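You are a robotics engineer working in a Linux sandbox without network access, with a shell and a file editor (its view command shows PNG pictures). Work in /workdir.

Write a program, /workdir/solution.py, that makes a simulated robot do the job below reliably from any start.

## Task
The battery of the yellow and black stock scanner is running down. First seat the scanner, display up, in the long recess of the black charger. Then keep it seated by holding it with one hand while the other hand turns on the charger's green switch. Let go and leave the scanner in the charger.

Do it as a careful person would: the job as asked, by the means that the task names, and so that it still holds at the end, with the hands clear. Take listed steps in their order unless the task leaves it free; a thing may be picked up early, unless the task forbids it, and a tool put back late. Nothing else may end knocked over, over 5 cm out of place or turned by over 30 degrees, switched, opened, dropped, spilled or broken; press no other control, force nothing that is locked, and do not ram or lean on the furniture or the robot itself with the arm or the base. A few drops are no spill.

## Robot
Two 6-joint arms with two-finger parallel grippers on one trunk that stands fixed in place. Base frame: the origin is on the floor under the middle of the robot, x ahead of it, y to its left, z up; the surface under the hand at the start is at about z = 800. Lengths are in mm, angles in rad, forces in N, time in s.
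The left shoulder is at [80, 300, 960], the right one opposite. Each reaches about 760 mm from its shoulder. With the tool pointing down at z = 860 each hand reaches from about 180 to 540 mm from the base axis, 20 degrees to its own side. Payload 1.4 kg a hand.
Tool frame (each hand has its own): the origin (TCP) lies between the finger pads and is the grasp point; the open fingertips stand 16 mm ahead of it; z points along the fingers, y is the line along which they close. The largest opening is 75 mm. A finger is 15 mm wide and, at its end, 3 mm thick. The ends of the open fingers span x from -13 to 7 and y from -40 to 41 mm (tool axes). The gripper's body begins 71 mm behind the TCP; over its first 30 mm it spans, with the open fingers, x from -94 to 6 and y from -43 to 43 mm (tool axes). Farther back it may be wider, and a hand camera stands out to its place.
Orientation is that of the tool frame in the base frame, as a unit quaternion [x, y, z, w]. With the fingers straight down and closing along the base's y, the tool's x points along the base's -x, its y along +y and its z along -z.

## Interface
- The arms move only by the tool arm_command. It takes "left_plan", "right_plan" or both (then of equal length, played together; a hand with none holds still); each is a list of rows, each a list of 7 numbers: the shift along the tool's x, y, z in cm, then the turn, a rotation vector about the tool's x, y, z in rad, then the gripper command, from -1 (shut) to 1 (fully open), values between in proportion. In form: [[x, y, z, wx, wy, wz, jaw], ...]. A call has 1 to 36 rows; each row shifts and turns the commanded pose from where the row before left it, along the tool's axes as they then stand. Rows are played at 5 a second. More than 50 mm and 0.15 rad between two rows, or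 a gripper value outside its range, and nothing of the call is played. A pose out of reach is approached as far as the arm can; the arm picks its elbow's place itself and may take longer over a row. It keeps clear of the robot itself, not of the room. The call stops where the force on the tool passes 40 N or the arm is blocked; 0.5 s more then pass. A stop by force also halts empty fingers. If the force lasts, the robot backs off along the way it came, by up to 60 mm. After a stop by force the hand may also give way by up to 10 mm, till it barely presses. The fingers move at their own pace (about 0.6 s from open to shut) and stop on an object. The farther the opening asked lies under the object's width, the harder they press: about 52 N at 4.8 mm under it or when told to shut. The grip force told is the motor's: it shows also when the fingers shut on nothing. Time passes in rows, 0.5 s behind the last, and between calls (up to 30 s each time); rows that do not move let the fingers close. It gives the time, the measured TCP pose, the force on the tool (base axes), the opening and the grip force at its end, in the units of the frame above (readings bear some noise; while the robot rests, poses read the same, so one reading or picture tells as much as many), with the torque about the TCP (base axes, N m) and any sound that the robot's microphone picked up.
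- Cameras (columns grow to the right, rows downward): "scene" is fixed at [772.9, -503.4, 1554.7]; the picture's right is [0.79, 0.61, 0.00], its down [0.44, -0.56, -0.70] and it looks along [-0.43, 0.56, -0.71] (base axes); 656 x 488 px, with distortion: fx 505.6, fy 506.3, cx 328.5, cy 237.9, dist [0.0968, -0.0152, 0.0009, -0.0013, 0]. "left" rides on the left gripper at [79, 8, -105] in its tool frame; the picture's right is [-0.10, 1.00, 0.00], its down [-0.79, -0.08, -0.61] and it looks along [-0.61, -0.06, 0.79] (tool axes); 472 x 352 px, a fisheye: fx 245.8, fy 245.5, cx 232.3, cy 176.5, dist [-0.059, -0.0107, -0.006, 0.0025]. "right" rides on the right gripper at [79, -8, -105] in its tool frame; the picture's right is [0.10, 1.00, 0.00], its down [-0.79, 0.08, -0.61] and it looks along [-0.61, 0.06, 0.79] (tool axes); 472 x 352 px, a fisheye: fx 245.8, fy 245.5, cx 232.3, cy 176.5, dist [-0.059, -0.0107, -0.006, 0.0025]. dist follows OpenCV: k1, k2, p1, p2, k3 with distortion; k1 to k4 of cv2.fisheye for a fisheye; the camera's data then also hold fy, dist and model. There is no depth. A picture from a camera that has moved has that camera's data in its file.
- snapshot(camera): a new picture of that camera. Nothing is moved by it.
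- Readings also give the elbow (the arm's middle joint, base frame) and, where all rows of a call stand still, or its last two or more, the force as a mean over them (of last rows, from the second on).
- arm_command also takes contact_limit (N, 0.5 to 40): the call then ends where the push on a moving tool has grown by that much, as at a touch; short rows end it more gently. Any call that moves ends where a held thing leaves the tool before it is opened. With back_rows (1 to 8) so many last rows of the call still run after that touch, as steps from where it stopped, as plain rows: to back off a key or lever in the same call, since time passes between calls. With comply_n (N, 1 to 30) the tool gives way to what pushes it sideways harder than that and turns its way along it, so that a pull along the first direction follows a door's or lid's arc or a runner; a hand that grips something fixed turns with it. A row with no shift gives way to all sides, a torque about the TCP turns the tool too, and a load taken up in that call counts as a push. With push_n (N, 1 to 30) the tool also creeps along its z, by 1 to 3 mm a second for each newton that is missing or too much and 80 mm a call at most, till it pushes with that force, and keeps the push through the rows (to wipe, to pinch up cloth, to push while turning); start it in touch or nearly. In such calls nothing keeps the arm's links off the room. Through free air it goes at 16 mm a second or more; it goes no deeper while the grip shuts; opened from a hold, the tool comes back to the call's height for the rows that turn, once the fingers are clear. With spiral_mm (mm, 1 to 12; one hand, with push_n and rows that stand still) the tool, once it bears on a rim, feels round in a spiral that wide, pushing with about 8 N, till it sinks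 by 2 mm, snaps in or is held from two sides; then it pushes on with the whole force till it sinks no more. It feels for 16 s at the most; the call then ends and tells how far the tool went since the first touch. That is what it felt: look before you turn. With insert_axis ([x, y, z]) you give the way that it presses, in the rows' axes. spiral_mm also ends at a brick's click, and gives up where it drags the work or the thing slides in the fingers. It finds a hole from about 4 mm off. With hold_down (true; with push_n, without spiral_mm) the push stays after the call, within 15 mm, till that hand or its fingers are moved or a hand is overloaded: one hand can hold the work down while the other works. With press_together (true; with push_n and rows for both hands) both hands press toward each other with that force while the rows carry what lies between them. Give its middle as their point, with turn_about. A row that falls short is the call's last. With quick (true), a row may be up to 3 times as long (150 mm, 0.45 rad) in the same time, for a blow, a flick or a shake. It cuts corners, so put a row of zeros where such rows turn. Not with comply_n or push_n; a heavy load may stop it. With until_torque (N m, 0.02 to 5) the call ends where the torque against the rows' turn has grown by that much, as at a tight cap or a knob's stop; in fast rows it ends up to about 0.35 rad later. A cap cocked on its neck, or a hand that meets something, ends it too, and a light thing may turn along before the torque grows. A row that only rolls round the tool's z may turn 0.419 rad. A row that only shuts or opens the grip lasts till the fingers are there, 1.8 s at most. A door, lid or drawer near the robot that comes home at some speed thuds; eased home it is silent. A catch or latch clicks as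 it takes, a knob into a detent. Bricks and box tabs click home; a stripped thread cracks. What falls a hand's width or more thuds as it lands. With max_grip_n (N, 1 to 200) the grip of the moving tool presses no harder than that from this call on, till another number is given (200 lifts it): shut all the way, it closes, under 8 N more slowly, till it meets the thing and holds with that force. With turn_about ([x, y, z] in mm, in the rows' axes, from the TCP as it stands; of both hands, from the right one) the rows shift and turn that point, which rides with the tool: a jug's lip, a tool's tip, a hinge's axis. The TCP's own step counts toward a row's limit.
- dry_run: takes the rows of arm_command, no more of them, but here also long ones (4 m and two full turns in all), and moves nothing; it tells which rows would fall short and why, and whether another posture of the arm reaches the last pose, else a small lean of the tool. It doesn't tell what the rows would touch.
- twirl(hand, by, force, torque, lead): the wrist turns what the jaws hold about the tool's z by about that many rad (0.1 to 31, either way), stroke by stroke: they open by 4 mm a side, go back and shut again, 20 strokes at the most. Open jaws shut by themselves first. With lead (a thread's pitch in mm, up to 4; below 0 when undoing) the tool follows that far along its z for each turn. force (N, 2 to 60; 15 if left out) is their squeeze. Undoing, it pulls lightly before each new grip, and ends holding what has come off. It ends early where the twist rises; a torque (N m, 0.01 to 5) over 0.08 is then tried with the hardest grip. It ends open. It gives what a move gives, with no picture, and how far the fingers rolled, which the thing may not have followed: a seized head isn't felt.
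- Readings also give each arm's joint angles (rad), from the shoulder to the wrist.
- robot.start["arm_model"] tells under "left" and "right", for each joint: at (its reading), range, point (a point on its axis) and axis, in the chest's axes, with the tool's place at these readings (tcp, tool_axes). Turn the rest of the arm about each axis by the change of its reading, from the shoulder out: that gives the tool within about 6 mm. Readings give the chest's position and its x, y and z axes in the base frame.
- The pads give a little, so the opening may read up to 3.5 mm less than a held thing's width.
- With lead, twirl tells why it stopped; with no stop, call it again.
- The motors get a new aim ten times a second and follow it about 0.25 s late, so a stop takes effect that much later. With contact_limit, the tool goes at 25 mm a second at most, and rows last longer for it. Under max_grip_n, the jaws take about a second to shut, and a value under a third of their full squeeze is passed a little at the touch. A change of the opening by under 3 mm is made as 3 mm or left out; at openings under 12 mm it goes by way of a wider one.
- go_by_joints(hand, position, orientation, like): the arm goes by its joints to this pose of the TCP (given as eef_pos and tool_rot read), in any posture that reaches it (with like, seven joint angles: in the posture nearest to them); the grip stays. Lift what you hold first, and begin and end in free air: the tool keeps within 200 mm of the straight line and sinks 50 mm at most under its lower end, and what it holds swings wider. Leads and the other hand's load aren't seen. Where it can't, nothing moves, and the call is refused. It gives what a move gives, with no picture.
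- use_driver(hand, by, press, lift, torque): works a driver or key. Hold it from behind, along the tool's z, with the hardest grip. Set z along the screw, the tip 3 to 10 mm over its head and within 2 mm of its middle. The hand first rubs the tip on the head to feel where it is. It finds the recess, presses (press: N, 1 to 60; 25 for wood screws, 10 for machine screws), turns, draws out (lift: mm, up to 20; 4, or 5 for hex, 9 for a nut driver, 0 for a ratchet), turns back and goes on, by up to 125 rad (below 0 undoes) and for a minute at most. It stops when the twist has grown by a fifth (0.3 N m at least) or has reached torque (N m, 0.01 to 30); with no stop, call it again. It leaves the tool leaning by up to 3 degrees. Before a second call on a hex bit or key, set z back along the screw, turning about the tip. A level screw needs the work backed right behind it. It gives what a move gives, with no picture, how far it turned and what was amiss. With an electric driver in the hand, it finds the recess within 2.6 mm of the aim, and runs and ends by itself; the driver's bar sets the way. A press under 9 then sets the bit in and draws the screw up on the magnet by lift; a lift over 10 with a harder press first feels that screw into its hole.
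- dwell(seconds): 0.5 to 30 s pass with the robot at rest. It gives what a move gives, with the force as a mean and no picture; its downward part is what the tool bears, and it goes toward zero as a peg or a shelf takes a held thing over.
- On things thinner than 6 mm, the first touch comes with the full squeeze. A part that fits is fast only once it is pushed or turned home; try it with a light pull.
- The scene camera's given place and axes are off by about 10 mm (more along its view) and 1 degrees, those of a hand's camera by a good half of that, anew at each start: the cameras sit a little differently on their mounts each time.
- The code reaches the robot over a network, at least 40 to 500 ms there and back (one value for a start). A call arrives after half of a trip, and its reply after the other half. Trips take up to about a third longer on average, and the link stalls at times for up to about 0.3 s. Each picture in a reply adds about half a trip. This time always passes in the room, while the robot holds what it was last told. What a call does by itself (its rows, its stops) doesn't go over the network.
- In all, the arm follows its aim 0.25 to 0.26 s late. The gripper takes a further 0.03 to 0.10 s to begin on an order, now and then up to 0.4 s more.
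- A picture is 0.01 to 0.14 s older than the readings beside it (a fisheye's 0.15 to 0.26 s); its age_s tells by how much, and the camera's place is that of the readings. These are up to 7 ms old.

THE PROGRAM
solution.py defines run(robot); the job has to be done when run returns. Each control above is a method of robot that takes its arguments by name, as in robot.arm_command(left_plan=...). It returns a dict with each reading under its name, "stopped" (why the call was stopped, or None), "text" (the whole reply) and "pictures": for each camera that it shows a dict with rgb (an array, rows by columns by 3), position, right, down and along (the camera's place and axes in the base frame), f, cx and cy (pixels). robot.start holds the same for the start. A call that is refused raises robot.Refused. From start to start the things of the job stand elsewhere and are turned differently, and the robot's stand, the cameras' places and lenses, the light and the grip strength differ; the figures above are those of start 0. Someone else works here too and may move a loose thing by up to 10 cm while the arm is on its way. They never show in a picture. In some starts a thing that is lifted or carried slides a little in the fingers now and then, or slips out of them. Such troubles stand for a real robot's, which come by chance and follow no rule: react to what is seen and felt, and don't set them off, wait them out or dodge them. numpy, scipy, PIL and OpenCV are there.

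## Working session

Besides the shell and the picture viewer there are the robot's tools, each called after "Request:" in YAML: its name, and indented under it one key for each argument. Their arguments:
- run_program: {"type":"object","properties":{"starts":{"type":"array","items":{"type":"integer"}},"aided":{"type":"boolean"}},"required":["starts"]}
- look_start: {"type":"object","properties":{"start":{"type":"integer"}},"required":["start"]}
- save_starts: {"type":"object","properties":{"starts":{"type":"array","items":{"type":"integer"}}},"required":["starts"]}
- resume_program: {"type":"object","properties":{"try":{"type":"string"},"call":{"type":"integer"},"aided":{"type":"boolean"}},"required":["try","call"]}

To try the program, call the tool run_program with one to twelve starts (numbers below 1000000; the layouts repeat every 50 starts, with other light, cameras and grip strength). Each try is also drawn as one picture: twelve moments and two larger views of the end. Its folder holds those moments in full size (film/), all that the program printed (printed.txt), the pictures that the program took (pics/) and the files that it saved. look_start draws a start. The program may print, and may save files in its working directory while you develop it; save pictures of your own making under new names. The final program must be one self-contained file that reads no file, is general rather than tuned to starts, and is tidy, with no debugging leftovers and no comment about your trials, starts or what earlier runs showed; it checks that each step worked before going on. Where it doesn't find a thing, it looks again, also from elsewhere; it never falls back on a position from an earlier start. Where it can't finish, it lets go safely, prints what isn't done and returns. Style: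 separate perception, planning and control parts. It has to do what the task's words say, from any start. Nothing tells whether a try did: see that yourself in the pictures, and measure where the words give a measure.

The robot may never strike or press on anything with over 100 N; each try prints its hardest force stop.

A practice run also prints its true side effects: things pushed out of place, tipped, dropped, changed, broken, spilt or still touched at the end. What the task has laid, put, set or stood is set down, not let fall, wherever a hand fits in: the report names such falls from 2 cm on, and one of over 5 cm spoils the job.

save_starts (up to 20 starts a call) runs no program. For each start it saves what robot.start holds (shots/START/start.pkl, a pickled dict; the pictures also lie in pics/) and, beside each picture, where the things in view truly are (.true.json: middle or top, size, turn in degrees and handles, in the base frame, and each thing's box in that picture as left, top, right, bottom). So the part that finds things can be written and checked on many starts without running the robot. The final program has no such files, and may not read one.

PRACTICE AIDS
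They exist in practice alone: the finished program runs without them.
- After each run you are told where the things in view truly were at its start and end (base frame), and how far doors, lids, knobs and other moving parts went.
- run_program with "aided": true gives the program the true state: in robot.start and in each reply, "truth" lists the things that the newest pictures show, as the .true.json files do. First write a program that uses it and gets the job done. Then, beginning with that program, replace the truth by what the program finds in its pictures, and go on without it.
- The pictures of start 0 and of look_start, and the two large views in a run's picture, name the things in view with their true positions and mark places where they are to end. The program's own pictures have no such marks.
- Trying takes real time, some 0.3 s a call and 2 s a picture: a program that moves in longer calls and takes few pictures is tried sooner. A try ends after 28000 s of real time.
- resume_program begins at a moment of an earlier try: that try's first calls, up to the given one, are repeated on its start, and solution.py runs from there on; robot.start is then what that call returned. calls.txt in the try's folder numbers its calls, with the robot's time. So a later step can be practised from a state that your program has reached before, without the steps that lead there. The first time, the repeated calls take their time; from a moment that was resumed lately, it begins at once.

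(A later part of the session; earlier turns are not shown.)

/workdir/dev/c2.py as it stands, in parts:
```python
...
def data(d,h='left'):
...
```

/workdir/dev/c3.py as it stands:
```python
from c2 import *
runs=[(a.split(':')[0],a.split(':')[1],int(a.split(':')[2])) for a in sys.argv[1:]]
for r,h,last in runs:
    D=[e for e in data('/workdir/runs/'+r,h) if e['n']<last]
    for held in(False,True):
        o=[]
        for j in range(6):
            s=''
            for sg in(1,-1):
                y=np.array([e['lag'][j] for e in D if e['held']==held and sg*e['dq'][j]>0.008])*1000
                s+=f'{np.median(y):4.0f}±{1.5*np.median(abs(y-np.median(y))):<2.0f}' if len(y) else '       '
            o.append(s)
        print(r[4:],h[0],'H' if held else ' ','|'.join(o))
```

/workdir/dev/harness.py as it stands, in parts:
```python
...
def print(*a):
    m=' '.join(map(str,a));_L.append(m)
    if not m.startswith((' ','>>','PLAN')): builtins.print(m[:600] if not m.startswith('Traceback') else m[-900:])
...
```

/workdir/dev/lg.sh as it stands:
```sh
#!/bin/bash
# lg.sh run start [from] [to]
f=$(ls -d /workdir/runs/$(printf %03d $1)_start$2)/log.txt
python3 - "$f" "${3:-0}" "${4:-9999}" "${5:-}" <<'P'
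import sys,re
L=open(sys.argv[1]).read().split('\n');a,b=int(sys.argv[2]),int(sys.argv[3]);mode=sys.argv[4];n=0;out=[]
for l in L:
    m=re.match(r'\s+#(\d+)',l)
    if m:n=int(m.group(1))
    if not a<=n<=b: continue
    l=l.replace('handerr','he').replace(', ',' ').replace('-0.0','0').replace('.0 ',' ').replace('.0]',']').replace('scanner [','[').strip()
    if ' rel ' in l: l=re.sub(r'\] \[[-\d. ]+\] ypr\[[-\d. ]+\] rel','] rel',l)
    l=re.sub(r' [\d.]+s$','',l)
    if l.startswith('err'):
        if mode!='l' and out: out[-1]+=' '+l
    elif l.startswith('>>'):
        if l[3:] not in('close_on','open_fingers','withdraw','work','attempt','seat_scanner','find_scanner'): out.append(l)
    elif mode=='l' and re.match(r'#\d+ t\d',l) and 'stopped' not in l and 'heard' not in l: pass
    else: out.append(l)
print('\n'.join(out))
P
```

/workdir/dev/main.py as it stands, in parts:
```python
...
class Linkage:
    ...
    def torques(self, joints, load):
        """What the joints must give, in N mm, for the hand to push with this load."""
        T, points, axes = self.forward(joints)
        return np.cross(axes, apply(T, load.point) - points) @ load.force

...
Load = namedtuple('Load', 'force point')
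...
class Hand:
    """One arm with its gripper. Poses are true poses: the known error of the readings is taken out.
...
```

Request:
run_program:
  starts: [10,0,7]
  aided: true

```text
start 10: the program ran to its end; ended at 289 s after 152 calls; force stops 0; side effects: none; picture: runs/011_start10/film.png
truly, at the start (base frame, mm): stock scanner middle [314.0, 61.0, 818.0], turned 160.0 degrees; scanner cradle top [688.0, -50.0, 825.0], turned -90.0 degrees; scanner charger power switch middle [627.0, -105.0, 839.0], turned to -0.0 degrees (shut 0.0, open 56.0); thickness gauge lifting knob middle [495.0, 370.0, 908.0], slid to -0.0 (shut 0.0, open 18.0); infrared thermometer middle [607.0, -385.0, 818.0], turned 90.0 degrees; stock scanner scan button middle [319.0, 75.0, 836.0], slid to -0.0 (shut 0.0, open 4.0); marker filter middle [330.0, 536.0, 850.0], turned 90.0 degrees; infrared thermometer measure button middle [622.0, -385.0, 836.0], slid to -0.0 (shut 0.0, open 4.0); thickness gauge power switch middle [547.0, 290.0, 844.0], turned to -0.0 degrees (shut 0.0, open 56.0); mixing bench third drawer middle [425.0, -117.0, 691.0], slid to 0.0 (shut 0.0, open 330.0); marker filter middle [330.0, 579.0, 850.0], turned 90.0 degrees; marker filter middle [330.0, 622.0, 850.0], turned 90.0 degrees
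truly, at the end (base frame, mm): stock scanner middle [689.0, -50.0, 843.0], turned -88.0 degrees; scanner cradle top [688.0, -50.0, 825.0], turned -90.0 degrees; scanner charger power switch middle [643.0, -105.0, 839.0], turned to 56.0 degrees (shut 0.0, open 56.0); stock scanner scan button middle [674.0, -50.0, 861.0], slid to -0.0 (shut 0.0, open 4.0); infrared thermometer measure button middle [622.0, -385.0, 836.0], slid to -0.0 (shut 0.0, open 4.0); infrared thermometer middle [607.0, -385.0, 818.0], turned 90.0 degrees; thickness gauge lifting knob middle [495.0, 370.0, 908.0], slid to -0.0 (shut 0.0, open 18.0); marker filter middle [330.0, 536.0, 850.0], turned 90.0 degrees
truly, parts that move: scanner charger power switch turns from 0 (shut) to 56 (open) degrees: -0 at the start, -0 to 56 on the way, 56 at the end; thickness gauge lifting knob slides from 0 (shut) to 18 (open) mm: -0 at the start, -0 to -0 on the way, -0 at the end; stock scanner scan button slides from 0 (shut) to 4 (open) mm: -0 at the start, -0 to -0 on the way, -0 at the end; infrared thermometer measure button slides from 0 (shut) to 4 (open) mm: -0 at the start, -0 to -0 on the way, -0 at the end; thickness gauge power switch turns from 0 (shut) to 56 (open) degrees: -0 at the start, -0 to -0 on the way, -0 at the end; mixing bench third drawer slides from 0 (shut) to 330 (open) mm: 0 at the start, 0 to 0 on the way, 0 at the end; thickness gauge zero button slides from 0 (shut) to 4 (open) mm: -0 at the start, -0 to -0 on the way, -0 at the end
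TROUBLE ('the left hand was stopped: stopped in row 27 (left hand): the held thing left the tool; the commanded pose is now the measured one',)
Done: the scanner is seated and the charger is on.

start 0: the program ran to its end; ended at 242 s after 122 calls; force stops 0; side effects: none; picture: runs/011_start0/film.png
truly, at the start (base frame, mm): stock scanner middle [313.0, 248.0, 818.0], turned -172.0 degrees; scanner cradle top [638.0, -100.0, 825.0], turned -90.0 degrees; scanner charger power switch middle [577.0, -155.0, 839.0], turned to -0.0 degrees (shut 0.0, open 56.0); stock scanner scan button middle [311.0, 263.0, 836.0], slid to -0.0 (shut 0.0, open 4.0); thickness gauge lifting knob middle [445.0, 320.0, 908.0], slid to -0.0 (shut 0.0, open 18.0); infrared thermometer middle [557.0, -281.0, 818.0], turned 90.0 degrees; infrared thermometer measure button middle [572.0, -281.0, 836.0], slid to -0.0 (shut 0.0, open 4.0); marker filter middle [280.0, 486.0, 850.0], turned 90.0 degrees; thickness gauge power switch middle [497.0, 240.0, 844.0], turned to -0.0 degrees (shut 0.0, open 56.0); marker filter middle [280.0, 529.0, 850.0], turned 90.0 degrees; mixing bench third drawer middle [375.0, -167.0, 691.0], slid to 0.0 (shut 0.0, open 330.0); marker filter middle [280.0, 572.0, 850.0], turned 90.0 degrees; ink bottle middle [645.0, 560.0, 854.0], turned -99.0 degrees; mixing bench second drawer middle [375.0, 700.0, 691.0], slid to 0.0 (shut 0.0, open 330.0)
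truly, at the end (base frame, mm): stock scanner middle [639.0, -100.0, 843.0], turned -90.0 degrees; scanner cradle top [638.0, -100.0, 825.0], turned -90.0 degrees; scanner charger power switch middle [593.0, -155.0, 839.0], turned to 56.0 degrees (shut 0.0, open 56.0); infrared thermometer measure button middle [572.0, -281.0, 836.0], slid to -0.0 (shut 0.0, open 4.0); infrared thermometer middle [557.0, -281.0, 818.0], turned 90.0 degrees; stock scanner scan button middle [625.0, -100.0, 861.0], slid to -0.0 (shut 0.0, open 4.0); thickness gauge lifting knob middle [445.0, 320.0, 908.0], slid to -0.0 (shut 0.0, open 18.0); thickness gauge power switch middle [497.0, 240.0, 844.0], turned to -0.0 degrees (shut 0.0, open 56.0); marker filter middle [280.0, 486.0, 850.0], turned 90.0 degrees; marker filter middle [280.0, 529.0, 850.0], turned 90.0 degrees
truly, parts that move: scanner charger power switch turns from 0 (shut) to 56 (open) degrees: -0 at the start, -0 to 56 on the way, 56 at the end; stock scanner scan button slides from 0 (shut) to 4 (open) mm: -0 at the start, -0 to -0 on the way, -0 at the end; thickness gauge lifting knob slides from 0 (shut) to 18 (open) mm: -0 at the start, -0 to -0 on the way, -0 at the end; infrared thermometer measure button slides from 0 (shut) to 4 (open) mm: -0 at the start, -0 to -0 on the way, -0 at the end; thickness gauge power switch turns from 0 (shut) to 56 (open) degrees: -0 at the start, -0 to -0 on the way, -0 at the end; mixing bench third drawer slides from 0 (shut) to 330 (open) mm: 0 at the start, 0 to 0 on the way, 0 at the end; mixing bench second drawer slides from 0 (shut) to 330 (open) mm: 0 at the start, 0 to 0 on the way, 0 at the end; thickness gauge zero button slides from 0 (shut) to 4 (open) mm: -0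 at the start, -0 to -0 on the way, -0 at the end
TROUBLE ('the left hand was stopped: stopped in row 10 (left hand): the held thing left the tool; the commanded pose is now the measured one',)
Done: the scanner is seated and the charger is on.

start 7: the program ran to its end; ended at 197 s after 111 calls; force stops 0; side effects: none; picture: runs/011_start7/film.png
truly, at the start (base frame, mm): stock scanner middle [416.0, 150.0, 818.0], turned 21.0 degrees; scanner cradle top [688.0, 0.0, 825.0], turned -90.0 degrees; scanner charger power switch middle [627.0, -55.0, 839.0], turned to -0.0 degrees (shut 0.0, open 56.0); thickness gauge zero button middle [501.0, 356.0, 988.0], slid to -0.0 (shut 0.0, open 4.0); thickness gauge lifting knob middle [495.0, 420.0, 908.0], slid to -0.0 (shut 0.0, open 18.0); thickness gauge power switch middle [547.0, 340.0, 844.0], turned to -0.0 degrees (shut 0.0, open 56.0); stock scanner scan button middle [421.0, 136.0, 836.0], slid to -0.0 (shut 0.0, open 4.0); infrared thermometer middle [607.0, -404.0, 818.0], turned 90.0 degrees; infrared thermometer measure button middle [622.0, -404.0, 836.0], slid to -0.0 (shut 0.0, open 4.0); marker filter middle [330.0, 586.0, 850.0], turned 90.0 degrees; marker filter middle [330.0, 629.0, 850.0], turned 90.0 degrees; marker filter middle [330.0, 672.0, 850.0], turned 90.0 degrees
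truly, at the end (base frame, mm): stock scanner middle [687.0, 1.0, 843.0], turned -90.0 degrees; scanner cradle top [688.0, 0.0, 825.0], turned -90.0 degrees; scanner charger power switch middle [643.0, -55.0, 839.0], turned to 56.0 degrees (shut 0.0, open 56.0); stock scanner scan button middle [672.0, 1.0, 861.0], slid to -0.0 (shut 0.0, open 4.0); thickness gauge zero button middle [501.0, 356.0, 988.0], slid to -0.0 (shut 0.0, open 4.0); infrared thermometer middle [607.0, -404.0, 818.0], turned 90.0 degrees; mixing bench third drawer middle [425.0, -67.0, 691.0], slid to 0.0 (shut 0.0, open 330.0); thickness gauge power switch middle [547.0, 340.0, 844.0], turned to -0.0 degrees (shut 0.0, open 56.0); thickness gauge lifting knob middle [495.0, 420.0, 908.0], slid to -0.0 (shut 0.0, open 18.0)
truly, parts that move: scanner charger power switch turns from 0 (shut) to 56 (open) degrees: -0 at the start, -0 to 56 on the way, 56 at the end; thickness gauge zero button slides from 0 (shut) to 4 (open) mm: -0 at the start, -0 to -0 on the way, -0 at the end; thickness gauge lifting knob slides from 0 (shut) to 18 (open) mm: -0 at the start, -0 to -0 on the way, -0 at the end; thickness gauge power switch turns from 0 (shut) to 56 (open) degrees: -0 at the start, -0 to -0 on the way, -0 at the end; stock scanner scan button slides from 0 (shut) to 4 (open) mm: -0 at the start, -0 to -0 on the way, -0 at the end; infrared thermometer measure button slides from 0 (shut) to 4 (open) mm: -0 at the start, -0 to -0 on the way, -0 at the end; mixing bench third drawer slides from 0 (shut) to 330 (open) mm: 0 at the start, 0 to 0 on the way, 0 at the end
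TROUBLE ('the left hand was stopped: stopped in row 8 (left hand): the held thing left the tool; the commanded pose is now the measured one',)
Done: the scanner is seated and the charger is on.
```

```bash
cd /workdir/dev && for s in 10 0 7; do echo "== $s"; ./lg.sh 11 $s | grep -n -B5 -A9 "TROUBLE" | cut -c1-190 | cut -d- -f2-; done; ./lg.sh 11 0 45 100 | cut -c1-170
```

```text
== 10
#21 look left charger [0/0.00 0/0.00] NOT FOUND
#22 look right [228/0.89 16/0.94 40/0.77] rel [-375 110.4 23.5] ypr[-109.7 0.3 -0.5] ERR [1.1 -0.8 -0.5] tilt1 he[-6 -1.3 2.4 -0.4 -2.6 -1]
>> insert
>> hover
#23 t56 left 36r  pos[405.6 -9.4 878.3] F[-0.1 0.2 0.8] op0 g45.6 q3 2.128 stopped in row 27 (left hand): the held thing left the tool; the commanded pose is now the measured one {'stoppe
31:TROUBLE ('the left hand was stopped: stopped in row 27 (left hand): the held thing left the tool; the commanded pose is now the measured one',)
>> let_go
#24 t57 left 3r  pos[405.5 -9.6 878.2] F[-0.6 1 1.3] op0 g46.5 q3 2.128 err [-0.1 -0.2 -0.1 0 0 0]
#25 t59 left 3r  pos[405.3 -8.5 877.4] F[-1.7 1.6 -0.1] op48.4 g0 q3 2.128
#26 t63 left 13r  pos[378.8 8 949.8] F[2.1 0 -2.4] op48.4 g0.1 q3 2.098 err [0.2 -0.1 -1.4 0 0 0]
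>> watch
#27 look left [125/0.89 0/0.00 17/0.15] [133/0.91 0/0.00 93/0.79] rel [-268.2 27.7 0] ypr[-40.5 0 0] ERR [0.8 -0.3 0] tilt0 he[-2.7 -9.3 10.2 0.5 -3.4 -2.3]
PLAN grip [-54 0 21] ypr[0 -53 0] open 64 place []
>> grasp
#28 t67 left 3r  pos[379.1 7.5 952.2] F[0.7 0.4 -1.7] op64.4 g0.1 q3 2.087
== 0
#18 t46 left 7r  pos[306.7 281.3 845] F[0.4 -0.1 -3.9] op35.6 g52 q3 2.288 err [-1.2 1 0 0.3 0.3 0.3]
#19 look left charger [84/0.92 49/0.73] [634.4 -106.2 800] ypr[-0.5 0 0] he[1.1 -3.8 0.6 1 1.4 -0.5]
#20 look right [185/0.74 39/0.80 18/0.78] NOT FOUND
#21 look left [83/0.92 47/0.70 65/0.58] rel [-325.4 346.4 24.8] ypr[-81.8 1.5 -0.9] ERR [0.9 -3.1 -0.2] tilt0 he[1.7 -3.7 0.8 1 1.3 -0.5]
#22 t52 left 34r  pos[314.4 209.8 849] F[0.5 -0.2 -0.4] op16.5 g51.9 q3 2.103 stopped in row 10 (left hand): the held thing left the tool; the commanded pose is now the measured one {'sto
28:TROUBLE ('the left hand was stopped: stopped in row 10 (left hand): the held thing left the tool; the commanded pose is now the measured one',)
>> let_go
#23 t54 left 3r  pos[314.2 209.4 848.8] F[-1.5 1 -0.4] op16.5 g51.9 q3 2.103 err [-0.2 -0.4 -0.2 0.1 0.1 0]
#24 t55 left 3r  pos[313.9 209.7 848.5] F[-3.9 1.6 0.8] op47.5 g0 q3 2.098
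#25 t59 left 12r  pos[314 208.4 924] F[0.5 0.9 -2.5] op47.5 g0.1 q3 1.901 err [-0.2 -0.3 0.5 0 0.2 0]
>> watch
#26 look left [12/0.75 89/0.75 182/0.92] rel [-314.1 293.9 0] ypr[-66.9 0 0] ERR [0.9 -4.1 0] tilt0 he[2.3 -2.6 1.5 1.6 1.2 -0.1]
PLAN grip [-34 0 22] ypr[0 0 0] open 64 place [410.2 -4.3 800] ypr[-0.5 0 0]
>> grasp
#27 t63 left 3r  pos[313.6 208.5 924.9] F[-0.1 1 -1.7] op63.6 g0.1 q3 1.899
== 7
#38 look left [52/0.84 77/0.79 93/0.65] [49/0.82 79/0.81 68/0.46] rel [-261.1 7.3 0] ypr[25.7 0 0] ERR [-1.1 -1.7 0] tilt0 he[-1.8 5.8 -2.5 3 1.7 2.2]
#39 t83 left 8r  pos[380.8 -18.3 824] F[-0.6 0.2 2.4] op63.8 g0 q3 1.67 err [0.5 0.3 0.2 0.2 0 -0.3]
#40 t84 left 3r  pos[380.6 -18 822.6] F[-1 -0.2 1.9] op35.7 g55.2 q3 1.67
>> lift
#41 t87 left 8r  pos[384.3 -21.8 856.3] F[-0.2 0.5 -0.4] op0 g42.8 q3 1.632 stopped in row 8 (left hand): the held thing left the tool; the commanded pose is now the measured one {'stoppe
51:TROUBLE ('the left hand was stopped: stopped in row 8 (left hand): the held thing left the tool; the commanded pose is now the measured one',)
>> let_go
#42 t89 left 3r  pos[383.6 -21 856] F[-1 3.6 -0.5] op0 g42.6 q3 1.632 err [-0.7 0.8 -0.3 0 0.1 0.2]
#43 t90 left 3r  pos[383.8 -20.8 856.1] F[-1.9 1.9 -1.5] op48.4 g0.2 q3 1.632
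#44 t93 left 13r  pos[355.9 -31.9 928.4] F[1.3 1.4 -2.1] op48.4 g0.1 q3 1.449 err [-0.9 0.9 -2.3 0.1 0 0.4]
>> watch
#45 look left [98/0.88 90/0.85 97/0.72] rel [-262.4 5.8 0] ypr[25.7 0 0] ERR [0.6 -3.2 0] tilt0 he[0.3 6.3 -2.9 2.8 1.9 2.2]
PLAN grip [-45 0 21] ypr[0 -51 0] open 64 place []
>> grasp
#46 t96 left 3r  pos[355.8 -32.7 930.8] F[1.3 1.2 -2.2] op64.4 g0 q3 1.438
#45 t99 left 12r  pos[374.3 -5.1 896.3] F[-0.1 0.6 -0.9] op48.6 g0.1 q3 0.995 err [1 -0.1 -0.8 0.3 0 -0.1]
#46 look left [14/0.74 71/0.89 185/0.91] rel [-223.5 102.6 0] ypr[0 0 0] ERR [1.5 0.6 0] tilt0 he[-0.4 3.3 -2.6 1.7 2.1 -0.4]
PLAN grip [-62 0 21] ypr[0 -53 0] open 64 place []
>> grasp
#47 t102 left 3r  pos[374.6 -5.6 896.8] F[2.5 -1.2 -0.4] op63.8 g0 q3 0.993
#48 t106 left 16r  pos[321.9 -3.3 885.1] F[1.8 -2.2 -1] op63.8 g0.1 q3 2.133 err [0.3 0.1 -2 0.1 0.4 0.1]
#49 look left [93/0.87 97/0.78 87/0.67] rel [-223.3 101.1 0] ypr[0.6 0 0] ERR [1.7 -0.9 0] tilt0 he[-2.1 4.4 -4.7 1.8 1.9 0.2]
#50 t109 left 4r  pos[322.2 -8.1 891.2] F[1.3 1.4 -1.7] op63.8 g0.1 q3 2.11 err [0.2 -0.2 0.4 -0.1 -0.2 -0.1]
#51 look left [98/0.87 96/0.80 88/0.68] rel [-223.5 101.2 0] ypr[0.4 0 0] ERR [1.5 -0.8 0] tilt0 he[-2.4 4 -4.7 1.9 1.8 0.1]
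#52 t113 left 7r  pos[333.7 -6.3 862.2] F[-1.5 -0.6 1.2] op63.8 g0 q3 2.152 err [-0.3 1.2 0.2 0 -0.5 0.1]
#53 look left [67/0.78 87/0.76 89/0.70] rel [-224 101.9 0] ypr[0.3 0 0] ERR [1 -0.1 0] tilt0 he[-3.4 2.7 -4.5 1.9 1.7 -0.2]
#54 t116 left 8r  pos[347.6 -3.7 823.7] F[-1.6 0.9 1.1] op63.8 g0.1 q3 2.171 err [-2.1 2.9 -2.1 0.7 0.3 0]
#55 t118 left 3r  pos[350.2 -7.9 826.5] F[-1.8 2.6 1.3] op63.8 g0.2 q3 2.164 err [0.5 -1.3 0.5 -0.3 -0.2 -0.2]
#56 t120 left 3r  pos[350.9 -8.2 826.1] F[-2.1 2.7 1.6] op35.6 g52 q3 2.164
>> lift
#57 t122 left 8r  pos[351.7 -8.5 852] F[0.1 0.4 -4.4] op35.6 g51.6 q3 2.138 err [0.8 -0.3 -0.1 -0.5 -0.3 0.1]
#58 look left charger [50/0.78 89/0.79] [634.4 -106.2 800] ypr[-0.5 0 0] he[-3.1 3 -5.8 1.7 1.9 -0.1]
#59 look right [191/0.77 38/0.81 51/0.86] rel [-223.7 99.6 25.7] ypr[0 0 -1.1] ERR [0.3 -1.1 0.7] tilt0 he[-5.6 -6.5 0.9 -0.9 -1.1 -1.4]
>> insert
>> hover
#60 t127 left 12r  pos[360.9 -109.4 875.6] F[-0.9 3.8 -1.8] op35.6 g52.2 q3 1.58 err [-1.1 -0.9 1 -0.3 0 -0.1]
#61 look left charger [48/0.96 37/0.84] [634.4 -106.2 800] ypr[-0.5 0 0] he[-4.1 4 -6.4 1.8 2 -0.3]
#62 look right [185/0.74 35/0.74 79/0.91] rel [-213.5 0.3 47.9] ypr[0.3 -0.3 -0.1] ERR [-0.6 -0.6 0.9] tilt1 he[-6.8 -6.6 3.2 -1.3 -1 -1.6]
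>> hover
#63 t136 left 23r  pos[574.8 -112 878.3] F[-5.7 5.3 -2.2] op35.6 g51.8 q3 0.396 err [-1.2 -0.7 -0.7 0 0 0.3]
#64 look left charger [184/0.64 0/0.00] [634.4 -106.2 800] ypr[-0.5 0 0] he[-3.6 -2.7 -8.9 1.4 1.9 -0.6]
#65 look right [120/0.76 0/0.00 59/0.87] rel [-5 -6.3 47.2] ypr[-0.2 0.4 -0.1] ERR [0.1 -0.3 0.2] tilt1 he[-7.7 -6.7 2.4 -1 -1.1 -1.7]
#66 t139 left 4r  pos[577.6 -104.7 866.8] F[8.2 -10.4 -2.2] op35.6 g51.8 q3 0.496 err [-2.1 1.2 -8.8 0.7 0.8 -0.2]
#67 t141 left 3r  pos[581.2 -107.4 891.8] F[-0.2 0.5 -1.8] op35.6 g51.5 q3 0.438 err [1.5 -1.5 16 -1 -0.9 0.3]
#68 t142 left 4r  pos[578.3 -105.4 858.5] F[3.8 -4 -3.6] op35.6 g51.9 q3 0.524 err [-1.4 0.5 -17.1 0.8 0.6 -0.2]
#69 t144 left 4r  pos[580.5 -106.4 888] F[-4.9 5.5 -1.7] op35.6 g51.8 q3 0.429 err [0.8 -0.5 12.3 -0.6 -0.2 0]
#70 look left charger [190/0.67 0/0.00] [634.4 -106.2 800] ypr[-0.5 0 0] he[-3.1 -2.8 -8.9 1.3 2 -0.4]
#71 look right [155/0.80 0/0.00 56/0.67] rel [1.8 -0.9 57.1] ypr[0.2 -1.1 -0.7] ERR [0.5 0.3 -1] tilt0 he[-7.8 -5.2 3.9 -1.6 -1 -1.8]
#72 t147 left 4r  pos[577.9 -105.6 872.8] F[-5.9 5.1 -2.5] op35.6 g52 q3 0.368 err [-1.2 0 -4.2 0.2 0.6 -0.1]
#73 t149 left 3r  pos[579.6 -104.9 871.8] F[3 -2.2 -2.4] op35.6 g52.2 q3 0.37 err [0.5 0.7 -5.2 0.1 0.4 0]
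#74 t150 left 3r  pos[578.1 -104.4 870.4] F[8 -8.1 -5.7] op35.6 g51.4 q3 0.407 err [-1 1.2 -6.6 0.5 0.4 0]
#75 t152 left 3r  pos[579.5 -106.5 880.5] F[1.3 -0.9 -1.7] op35.6 g52.2 q3 0.38 err [0.4 -0.9 3.4 -0.1 -0.3 0]
#76 look left charger [164/0.61 0/0.00] [634.4 -106.2 800] ypr[-0.5 0 0] he[-4.2 -1.2 -9.4 1.5 1.9 -0.5]
#77 look right [131/0.80 0/0.00 56/0.82] rel [0.2 0.8 49.1] ypr[-0.2 -0.1 0] ERR [0.2 -0.2 0.1] tilt0 he[-7.8 -6.2 3.1 -1.3 -1.1 -1.8]
#78 t157 left 11r  pos[527 -102.6 868.9] F[5.1 -5.4 -2.8] op35.6 g52.1 q3 1.009 err [-2.2 4.7 -5.9 0.3 0.2 0]
#79 t159 left 3r  pos[529.8 -107.7 882.8] F[-4.4 5 -3.1] op35.6 g51.4 q3 0.962 err [0.6 -0.4 7.8 -0.6 -0.6 0]
#80 t160 left 3r  pos[529.7 -107.6 882.4] F[-3.8 5.3 -2.4] op35.6 g51.9 q3 0.946 err [0.5 -0.3 7.4 -0.4 -0.3 0]
#81 t162 left 3r  pos[529.1 -107.5 877] F[-0.1 -0.9 -0.9] op35.6 g51.9 q3 0.953 err [-0.1 -0.2 2 -0.1 -0.2 0.2]
#82 look left charger [144/0.71 0/0.00] [634.4 -106.2 800] ypr[-0.5 0 0] he[-1.9 1.2 -8.2 2 1.8 -0.5]
#83 look right [131/0.76 0/0.00 79/0.89] rel [-46.8 0.5 47.5] ypr[0 -0.4 0.2] ERR [0.1 -0.6 0.5] tilt0 he[-7.5 -6.5 3.9 -1.5 -1 -1.7]
#84 t167 left 10r  pos[576 -109 875.3] F[-7.3 6.6 -1.5] op35.6 g52.3 q3 0.401 err [-0.1 -0.7 -1.1 0.2 -0.4 0.1]
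#85 look left charger [189/0.65 0/0.00] [634.4 -106.2 800] ypr[-0.5 0 0] he[-3.5 -2.8 -8.3 1.3 1.8 -0.4]
#86 look right [124/0.78 0/0.00 56/0.82] rel [-3.3 -2.9 44.8] ypr[0.3 -0.1 -0.1] ERR [0.7 0.1 -0.2] tilt0 he[-7.6 -6.9 3 -1.1 -1 -1.7]
>> set_down
#87 t172 left 8r  pos[580.3 -107.3 856.2] F[3.7 -5.1 -0.6] op35.6 g52.2 q3 0.513 err [1 -1.5 0.5 -0.4 -0.4 0.4]
#88 t174 left 5r  pos[578.9 -106.4 855.7] F[0 -1.4 0.8] op35.6 g52.4 q3 0.538 err [-0.4 -0.6 0 -0.2 0.3 -0.4]
>> press_home
#89 look left charger [152/0.60 0/0.00] [634.4 -106.2 800] ypr[-0.5 0 0] he[-1.8 -2.6 -7.6 1.7 1.3 -1.2]
#90 look right [117/0.80 2/1.00 47/0.84] rel [0.8 -2.9 26] ypr[-1.1 -0.3 -0.3] ERR [0.7 -1.8 1] tilt0 he[-7.5 -6.8 3.3 -1.2 -1 -1.7]
#91 t177 left 3r  pos[579.9 -106.4 856.9] F[4.2 -4.3 -0.1] op35.6 g52.6 q3 0.494 err [1 0 1.2 0.2 0 0.1]
#92 t178 left 3r  pos[580.1 -106.2 856.6] F[4 -2.6 0.2] op48.6 g0 q3 0.49
#93 look right [114/0.80 4/1.00 46/0.85] rel [2.5 0.3 24.5] ypr[-1.7 -0.9 -0.2] ERR [1.2 0.3 -0.5] tilt0 he[-7.6 -6.7 3.4 -1.2 -1 -1.8]
#94 t181 left 3r  pos[580.1 -106.8 856.7] F[2.7 -2.9 0.1] op35.6 g51.8 q3 0.482
#95 t183 left 4r  pos[579.2 -106.3 856.6] F[-5.6 5.4 0.5] op35.6 g51.9 q3 0.438 err [-0.9 0.5 -0.1 0.2 0.6 0]
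>> switch_on
#96 look left charger [152/0.59 0/0.00] [634.4 -106.2 800] ypr[-0.5 0 0] he[-2.6 -1.4 -6.5 1.8 1.1 -1.3]
#97 look right [118/0.80 2/1.00 45/0.82] rel [1 -1.4 26.2] ypr[-1.3 -0.2 -0.1] ERR [-0.1 -1.4 0.2] tilt1 he[-7.7 -6.5 3.5 -1.2 -1 -1.8]
>> push_lever
#98 t187 right 3r  pos[548 -266.1 966] F[-1.8 1.6 -0.6] op0 g35.5 q3 0.712
#99 t194 right 31r  pos[529 -181.9 872.1] F[4.1 -1 -1.3] op0 g35.4 q3 1.778 err [0.3 -1.1 -0.3 -0.2 -0.1 -0.2]
#100 look right charger [130/0.62 0/0.00] [634.4 -106.2 800] ypr[-0.5 0 0] he[-9.7 -6.1 3.4 -0.6 -1 -2]
```

View /workdir/runs/011_start10/film.png

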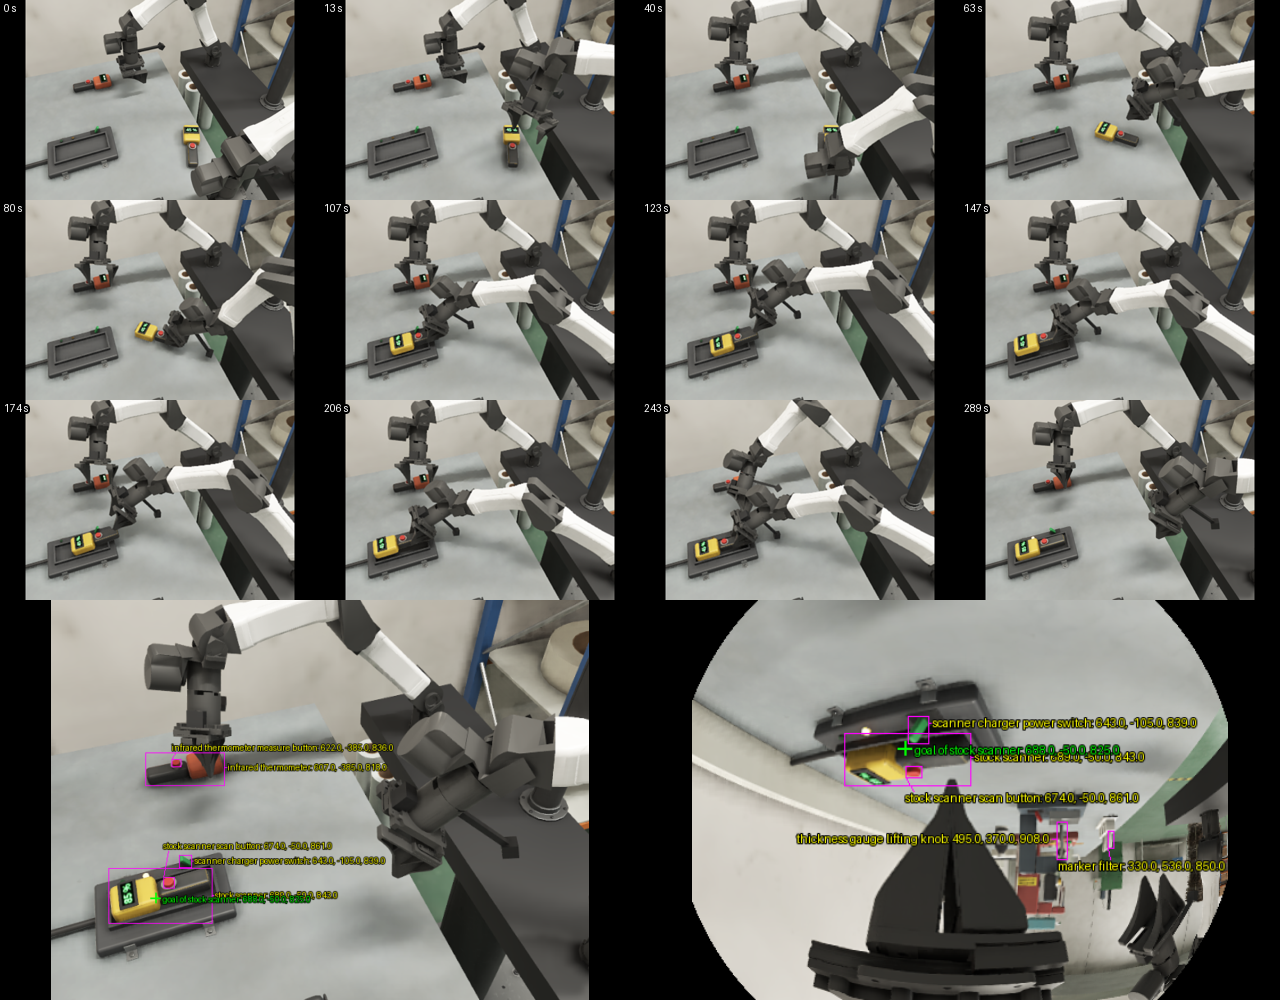

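```bash
cd /workdir/dev && python3 - <<'P'
from c2 import *
i=lambda v:' '.join(f'{x:4.0f}' for x in v*1000)
for run,a,b in (('011_start0',60,88),('011_start10',40,75)):
  D=data('/workdir/runs/'+run)
  for e in D:
    if a<=e['n']<=b:
        L=e['L'];bend=L.torques(e['q'],Load((0,0,2.),(-55,0,58)))/Hand.STIFFNESS if e['held'] else 0
        print(f"{e['n']:3d} {'H' if e['held'] else ' '} q3 {e['q'][2]:.2f}/{e['qr'][2]:.2f} dc {i(e['dc'])} | dq {i(e['dq'])} | lag {i(e['lag']-bend)}")
P
python3 c3.py 011_start0:left:540 011_start10:left:300 011_start7:left:300 010_start2:left:540 011_start0:right:540 011_start10:right:300
```

```text
 60 H q3 1.58/1.58 dc  101  292 -563  388   72  117 | dq  102  271 -560  380   58  111 | lag    4    9   -8   13   12    8
 63 H q3 0.40/0.40 dc -343  640 -1170  287 -230 -357 | dq -337  653 -1182  308 -205 -344 | lag   -2    0    7    3   -4   -5
 66 H q3 0.50/0.50 dc  -11  -50   92  -65   -1  -11 | dq  -11  -32  104  -66   -5  -14 | lag   -2  -18   -5    4   -0   -2
 67 H q3 0.44/0.44 dc   -0   -5  -16   10   10    8 | dq    0   -8  -62   34    7   10 | lag   -2  -15   41  -18    3   -4
 68 H q3 0.53/0.52 dc   -0   16   48  -31  -10   -8 | dq    1   12   90  -68   -2  -11 | lag   -3  -11   -1   18   -5   -0
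 69 H q3 0.43/0.43 dc   -1  -14  -43   37   -1    8 | dq   -3   -2 -102   82   -5    8 | lag   -2  -23   58  -26   -0    0
 72 H q3 0.38/0.37 dc   -2   54  -51   37  -10    1 | dq   -1   45  -50   38  -11    2 | lag   -3  -15   57  -28    1   -0
 73 H q3 0.37/0.37 dc   -0  -20   14  -13   10   -6 | dq   -2    4   -3   -5    0   -1 | lag   -1  -39   74  -36   10   -5
 74 H q3 0.41/0.41 dc    5  -16   17   -8    5    1 | dq    2  -17   40  -19    5   -1 | lag    2  -37   51  -25    9   -3
 75 H q3 0.38/0.38 dc   -0    4  -23   11   -5    5 | dq    2    1  -33   14    4   -1 | lag   -0  -35   61  -28    1    3
 78 H q3 1.01/1.01 dc   67 -292  580 -254   54   63 | dq   62 -306  632 -284   42   59 | lag    4  -22    9   -1   11    7
 79 H q3 0.96/0.96 dc    2   20  -55   34    1    4 | dq    2    1  -48   29    1    4 | lag    4   -2    3    4   10    7
 80 H q3 0.95/0.95 dc    0   15   -5    5   -2   -1 | dq   -0    6  -14   15   -1    0 | lag    5    6   12   -6   10    6
 81 H q3 0.95/0.95 dc    0    9   15  -10    2   -3 | dq    2    8    4   -6    5    2 | lag    3    7   23  -10    7    1
 84 H q3 0.41/0.40 dc  -65  283 -564  248  -53  -48 | dq  -58  286 -545  230  -37  -50 | lag   -3    6    4    9   -8    2
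 87 H q3 0.52/0.51 dc   -9  -43  142 -118  -11  -14 | dq   -7  -14  107 -103   -4   -4 | lag   -5  -24   39   -6  -14   -7
 88 H q3 0.54/0.54 dc   -2    9   38   40  -28   -8 | dq   -3  -15   28   -8  -16  -10 | lag   -4    1   49   42  -26   -5
 40 H q3 1.62/1.61 dc  190  323 -675  660  672  686 | dq  188  299 -677  646  635  672 | lag    4   12   -6    3   13    6
 43 H q3 0.80/0.80 dc -234  448 -811  199 -131 -227 | dq -226  451 -814  212 -116 -226 | lag   -3   12   -3   -2    4    5
 46 H q3 0.76/0.76 dc   -3   32  -36   21   -3   15 | dq   -1   33  -38   18    1   18 | lag   -5   11   -0    0    0    1
 49 H q3 0.80/0.80 dc   -3    6   38  -40   -7   -8 | dq   -5    3   34  -42   -3   -3 | lag   -3   14    4    3   -4   -3
 50 H q3 0.78/0.78 dc    5   23    1   53  -26   -2 | dq    3    8  -20   21   -1   -5 | lag   -0   29   26   34  -28   -1
 51 H q3 0.77/0.78 dc    3    0  -26   10    4    1 | dq    1    2   -3    2   -3    2 | lag    2   28    3   42  -22   -2
 52   q3 0.77/0.78 dc   -0    0   -0    0   -0   -0 | dq    1    2   -3    3    2    1 | lag    1    9   -5    3   -6   -2
 54   q3 0.79/0.79 dc   38 -188   25  161   36   37 | dq   36 -159   23  160   23   32 | lag    2  -21   -2    4    7    2
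 56   q3 0.79/0.79 dc   -0    0   -0    0   -0   -0 | dq    0    2   -5    6   -2   -1 | lag    2  -22    3   -2    9    3
 57   q3 1.09/1.09 dc   12 -101  304 -329   62  -68 | dq   13 -107  302 -323   65  -53 | lag    1  -16    5   -9    5  -12
 59   q3 1.07/1.07 dc   -8   12  -29   18  -17   -9 | dq   -4    6  -22   12   -5  -14 | lag   -3  -10   -3   -2   -6   -7
 61   q3 1.06/1.06 dc  -20   87  -26  -61  -16  -12 | dq  -17   61  -12  -65  -10  -16 | lag   -6   16  -17    2  -12   -3
 62   q3 1.03/1.03 dc   -3   12  -10   11   -6    9 | dq   -5   18  -24   15  -12    4 | lag   -4   11   -3   -2   -7    2
 64   q3 1.02/1.02 dc  -16   94  -23  -99    5  -12 | dq  -16   88  -10 -102   -4  -11 | lag   -3   18  -17    1    2    1
 65   q3 1.02/1.02 dc    5    1    3   10    5    8 | dq    1   -0   -0    4   -1   10 | lag    0   19  -13    7    8   -0
 66   q3 1.02/1.02 dc    1    2    3    5    6   -8 | dq    2    7   -5    7   11   -2 | lag   -1   14   -5    6    3   -6
 67 H q3 1.01/1.01 dc    0    0   -0    0    0    0 | dq   -0    2   -5    6   -1    1 | lag   -1   29   11   39  -13   -7
 68 H q3 1.00/1.00 dc    1  -45  -41   -4   21   -1 | dq    0   -5   -9   17    2   -6 | lag    0  -10  -22   18    5   -2
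 69 H q3 0.99/0.98 dc   -0   -8  -11   15   -5    8 | dq   -0   -2  -18   24   -3    5 | lag    1  -17  -15    9    3    1
 72 H q3 0.77/0.78 dc  -42  166 -216  -89   -3  -90 | dq  -38  133 -214  -64    6  -85 | lag   -3   18  -16  -11   -3   -5
 73 H q3 0.79/0.79 dc    5   14   13  -18   -6    8 | dq    3   13   12  -35   -6    1 | lag   -1   19  -16    6   -4    2
start0 l      4±2   -3±2 |   7±5  -14±6 |   4±4   -4±10|   1±7   -0±6 |   7±2   -7±1 |   3±7   -5±4 
start0 l H    4±0   -2±0 | -10±12 -32±13|   1±27  -1±21| -29±30 -33±21|  30±14  12±6 |   8±1   -2±4 
start10 l      2±2   -4±2 |  11±4  -13±5 |   1±3   -9±8 |   5±8   -4±7 |   7±2   -6±2 |   4±4   -4±2 
start10 l H    1±1   -3±0 |  -1±5  -34±4 |  -7±9  -16±13| -36±16 -41±20|  19±1    6±16|   5±2   -5±1 
start7 l      3±2   -3±2 |  10±5   -6±10|   0±6   -6±5 |   3±5   -1±4 |   6±2   -9±6 |   3±5   -4±5 
start7 l H    4±0   -3±0 |  11±11 -22±2 |  -3±8  -13±11|  -2±23 -38±22|  17±6    4±1 |  -0±0   -6±4 
start2 l      3±1   -4±3 |  13±6  -10±4 |   1±7  -10±6 |   5±4   -2±6 |   9±3   -8±2 |   3±2   -6±2 
start2 l H          -3±0 |  -1±5  -20±6 | -13±3  -19±4 | -16±16 -17±23|         19±10|   3±0   -5±0 
start0 r      3±0   -4±4 |  17±8   -7±1 |   3±5   -9±3 |  -7±26  -7±2 |   1±5   -2±14|   7±4   -1±3 
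start0 r H               |              |              |              |              |              
start10 r      3±0   -2±2 |  23±6   -9±3 |   9±1   -8±7 | -19±25 -12±2 |  20±37   1±16|  11±3   -1±3 
start10 r H               |              |              |              |              |              
```

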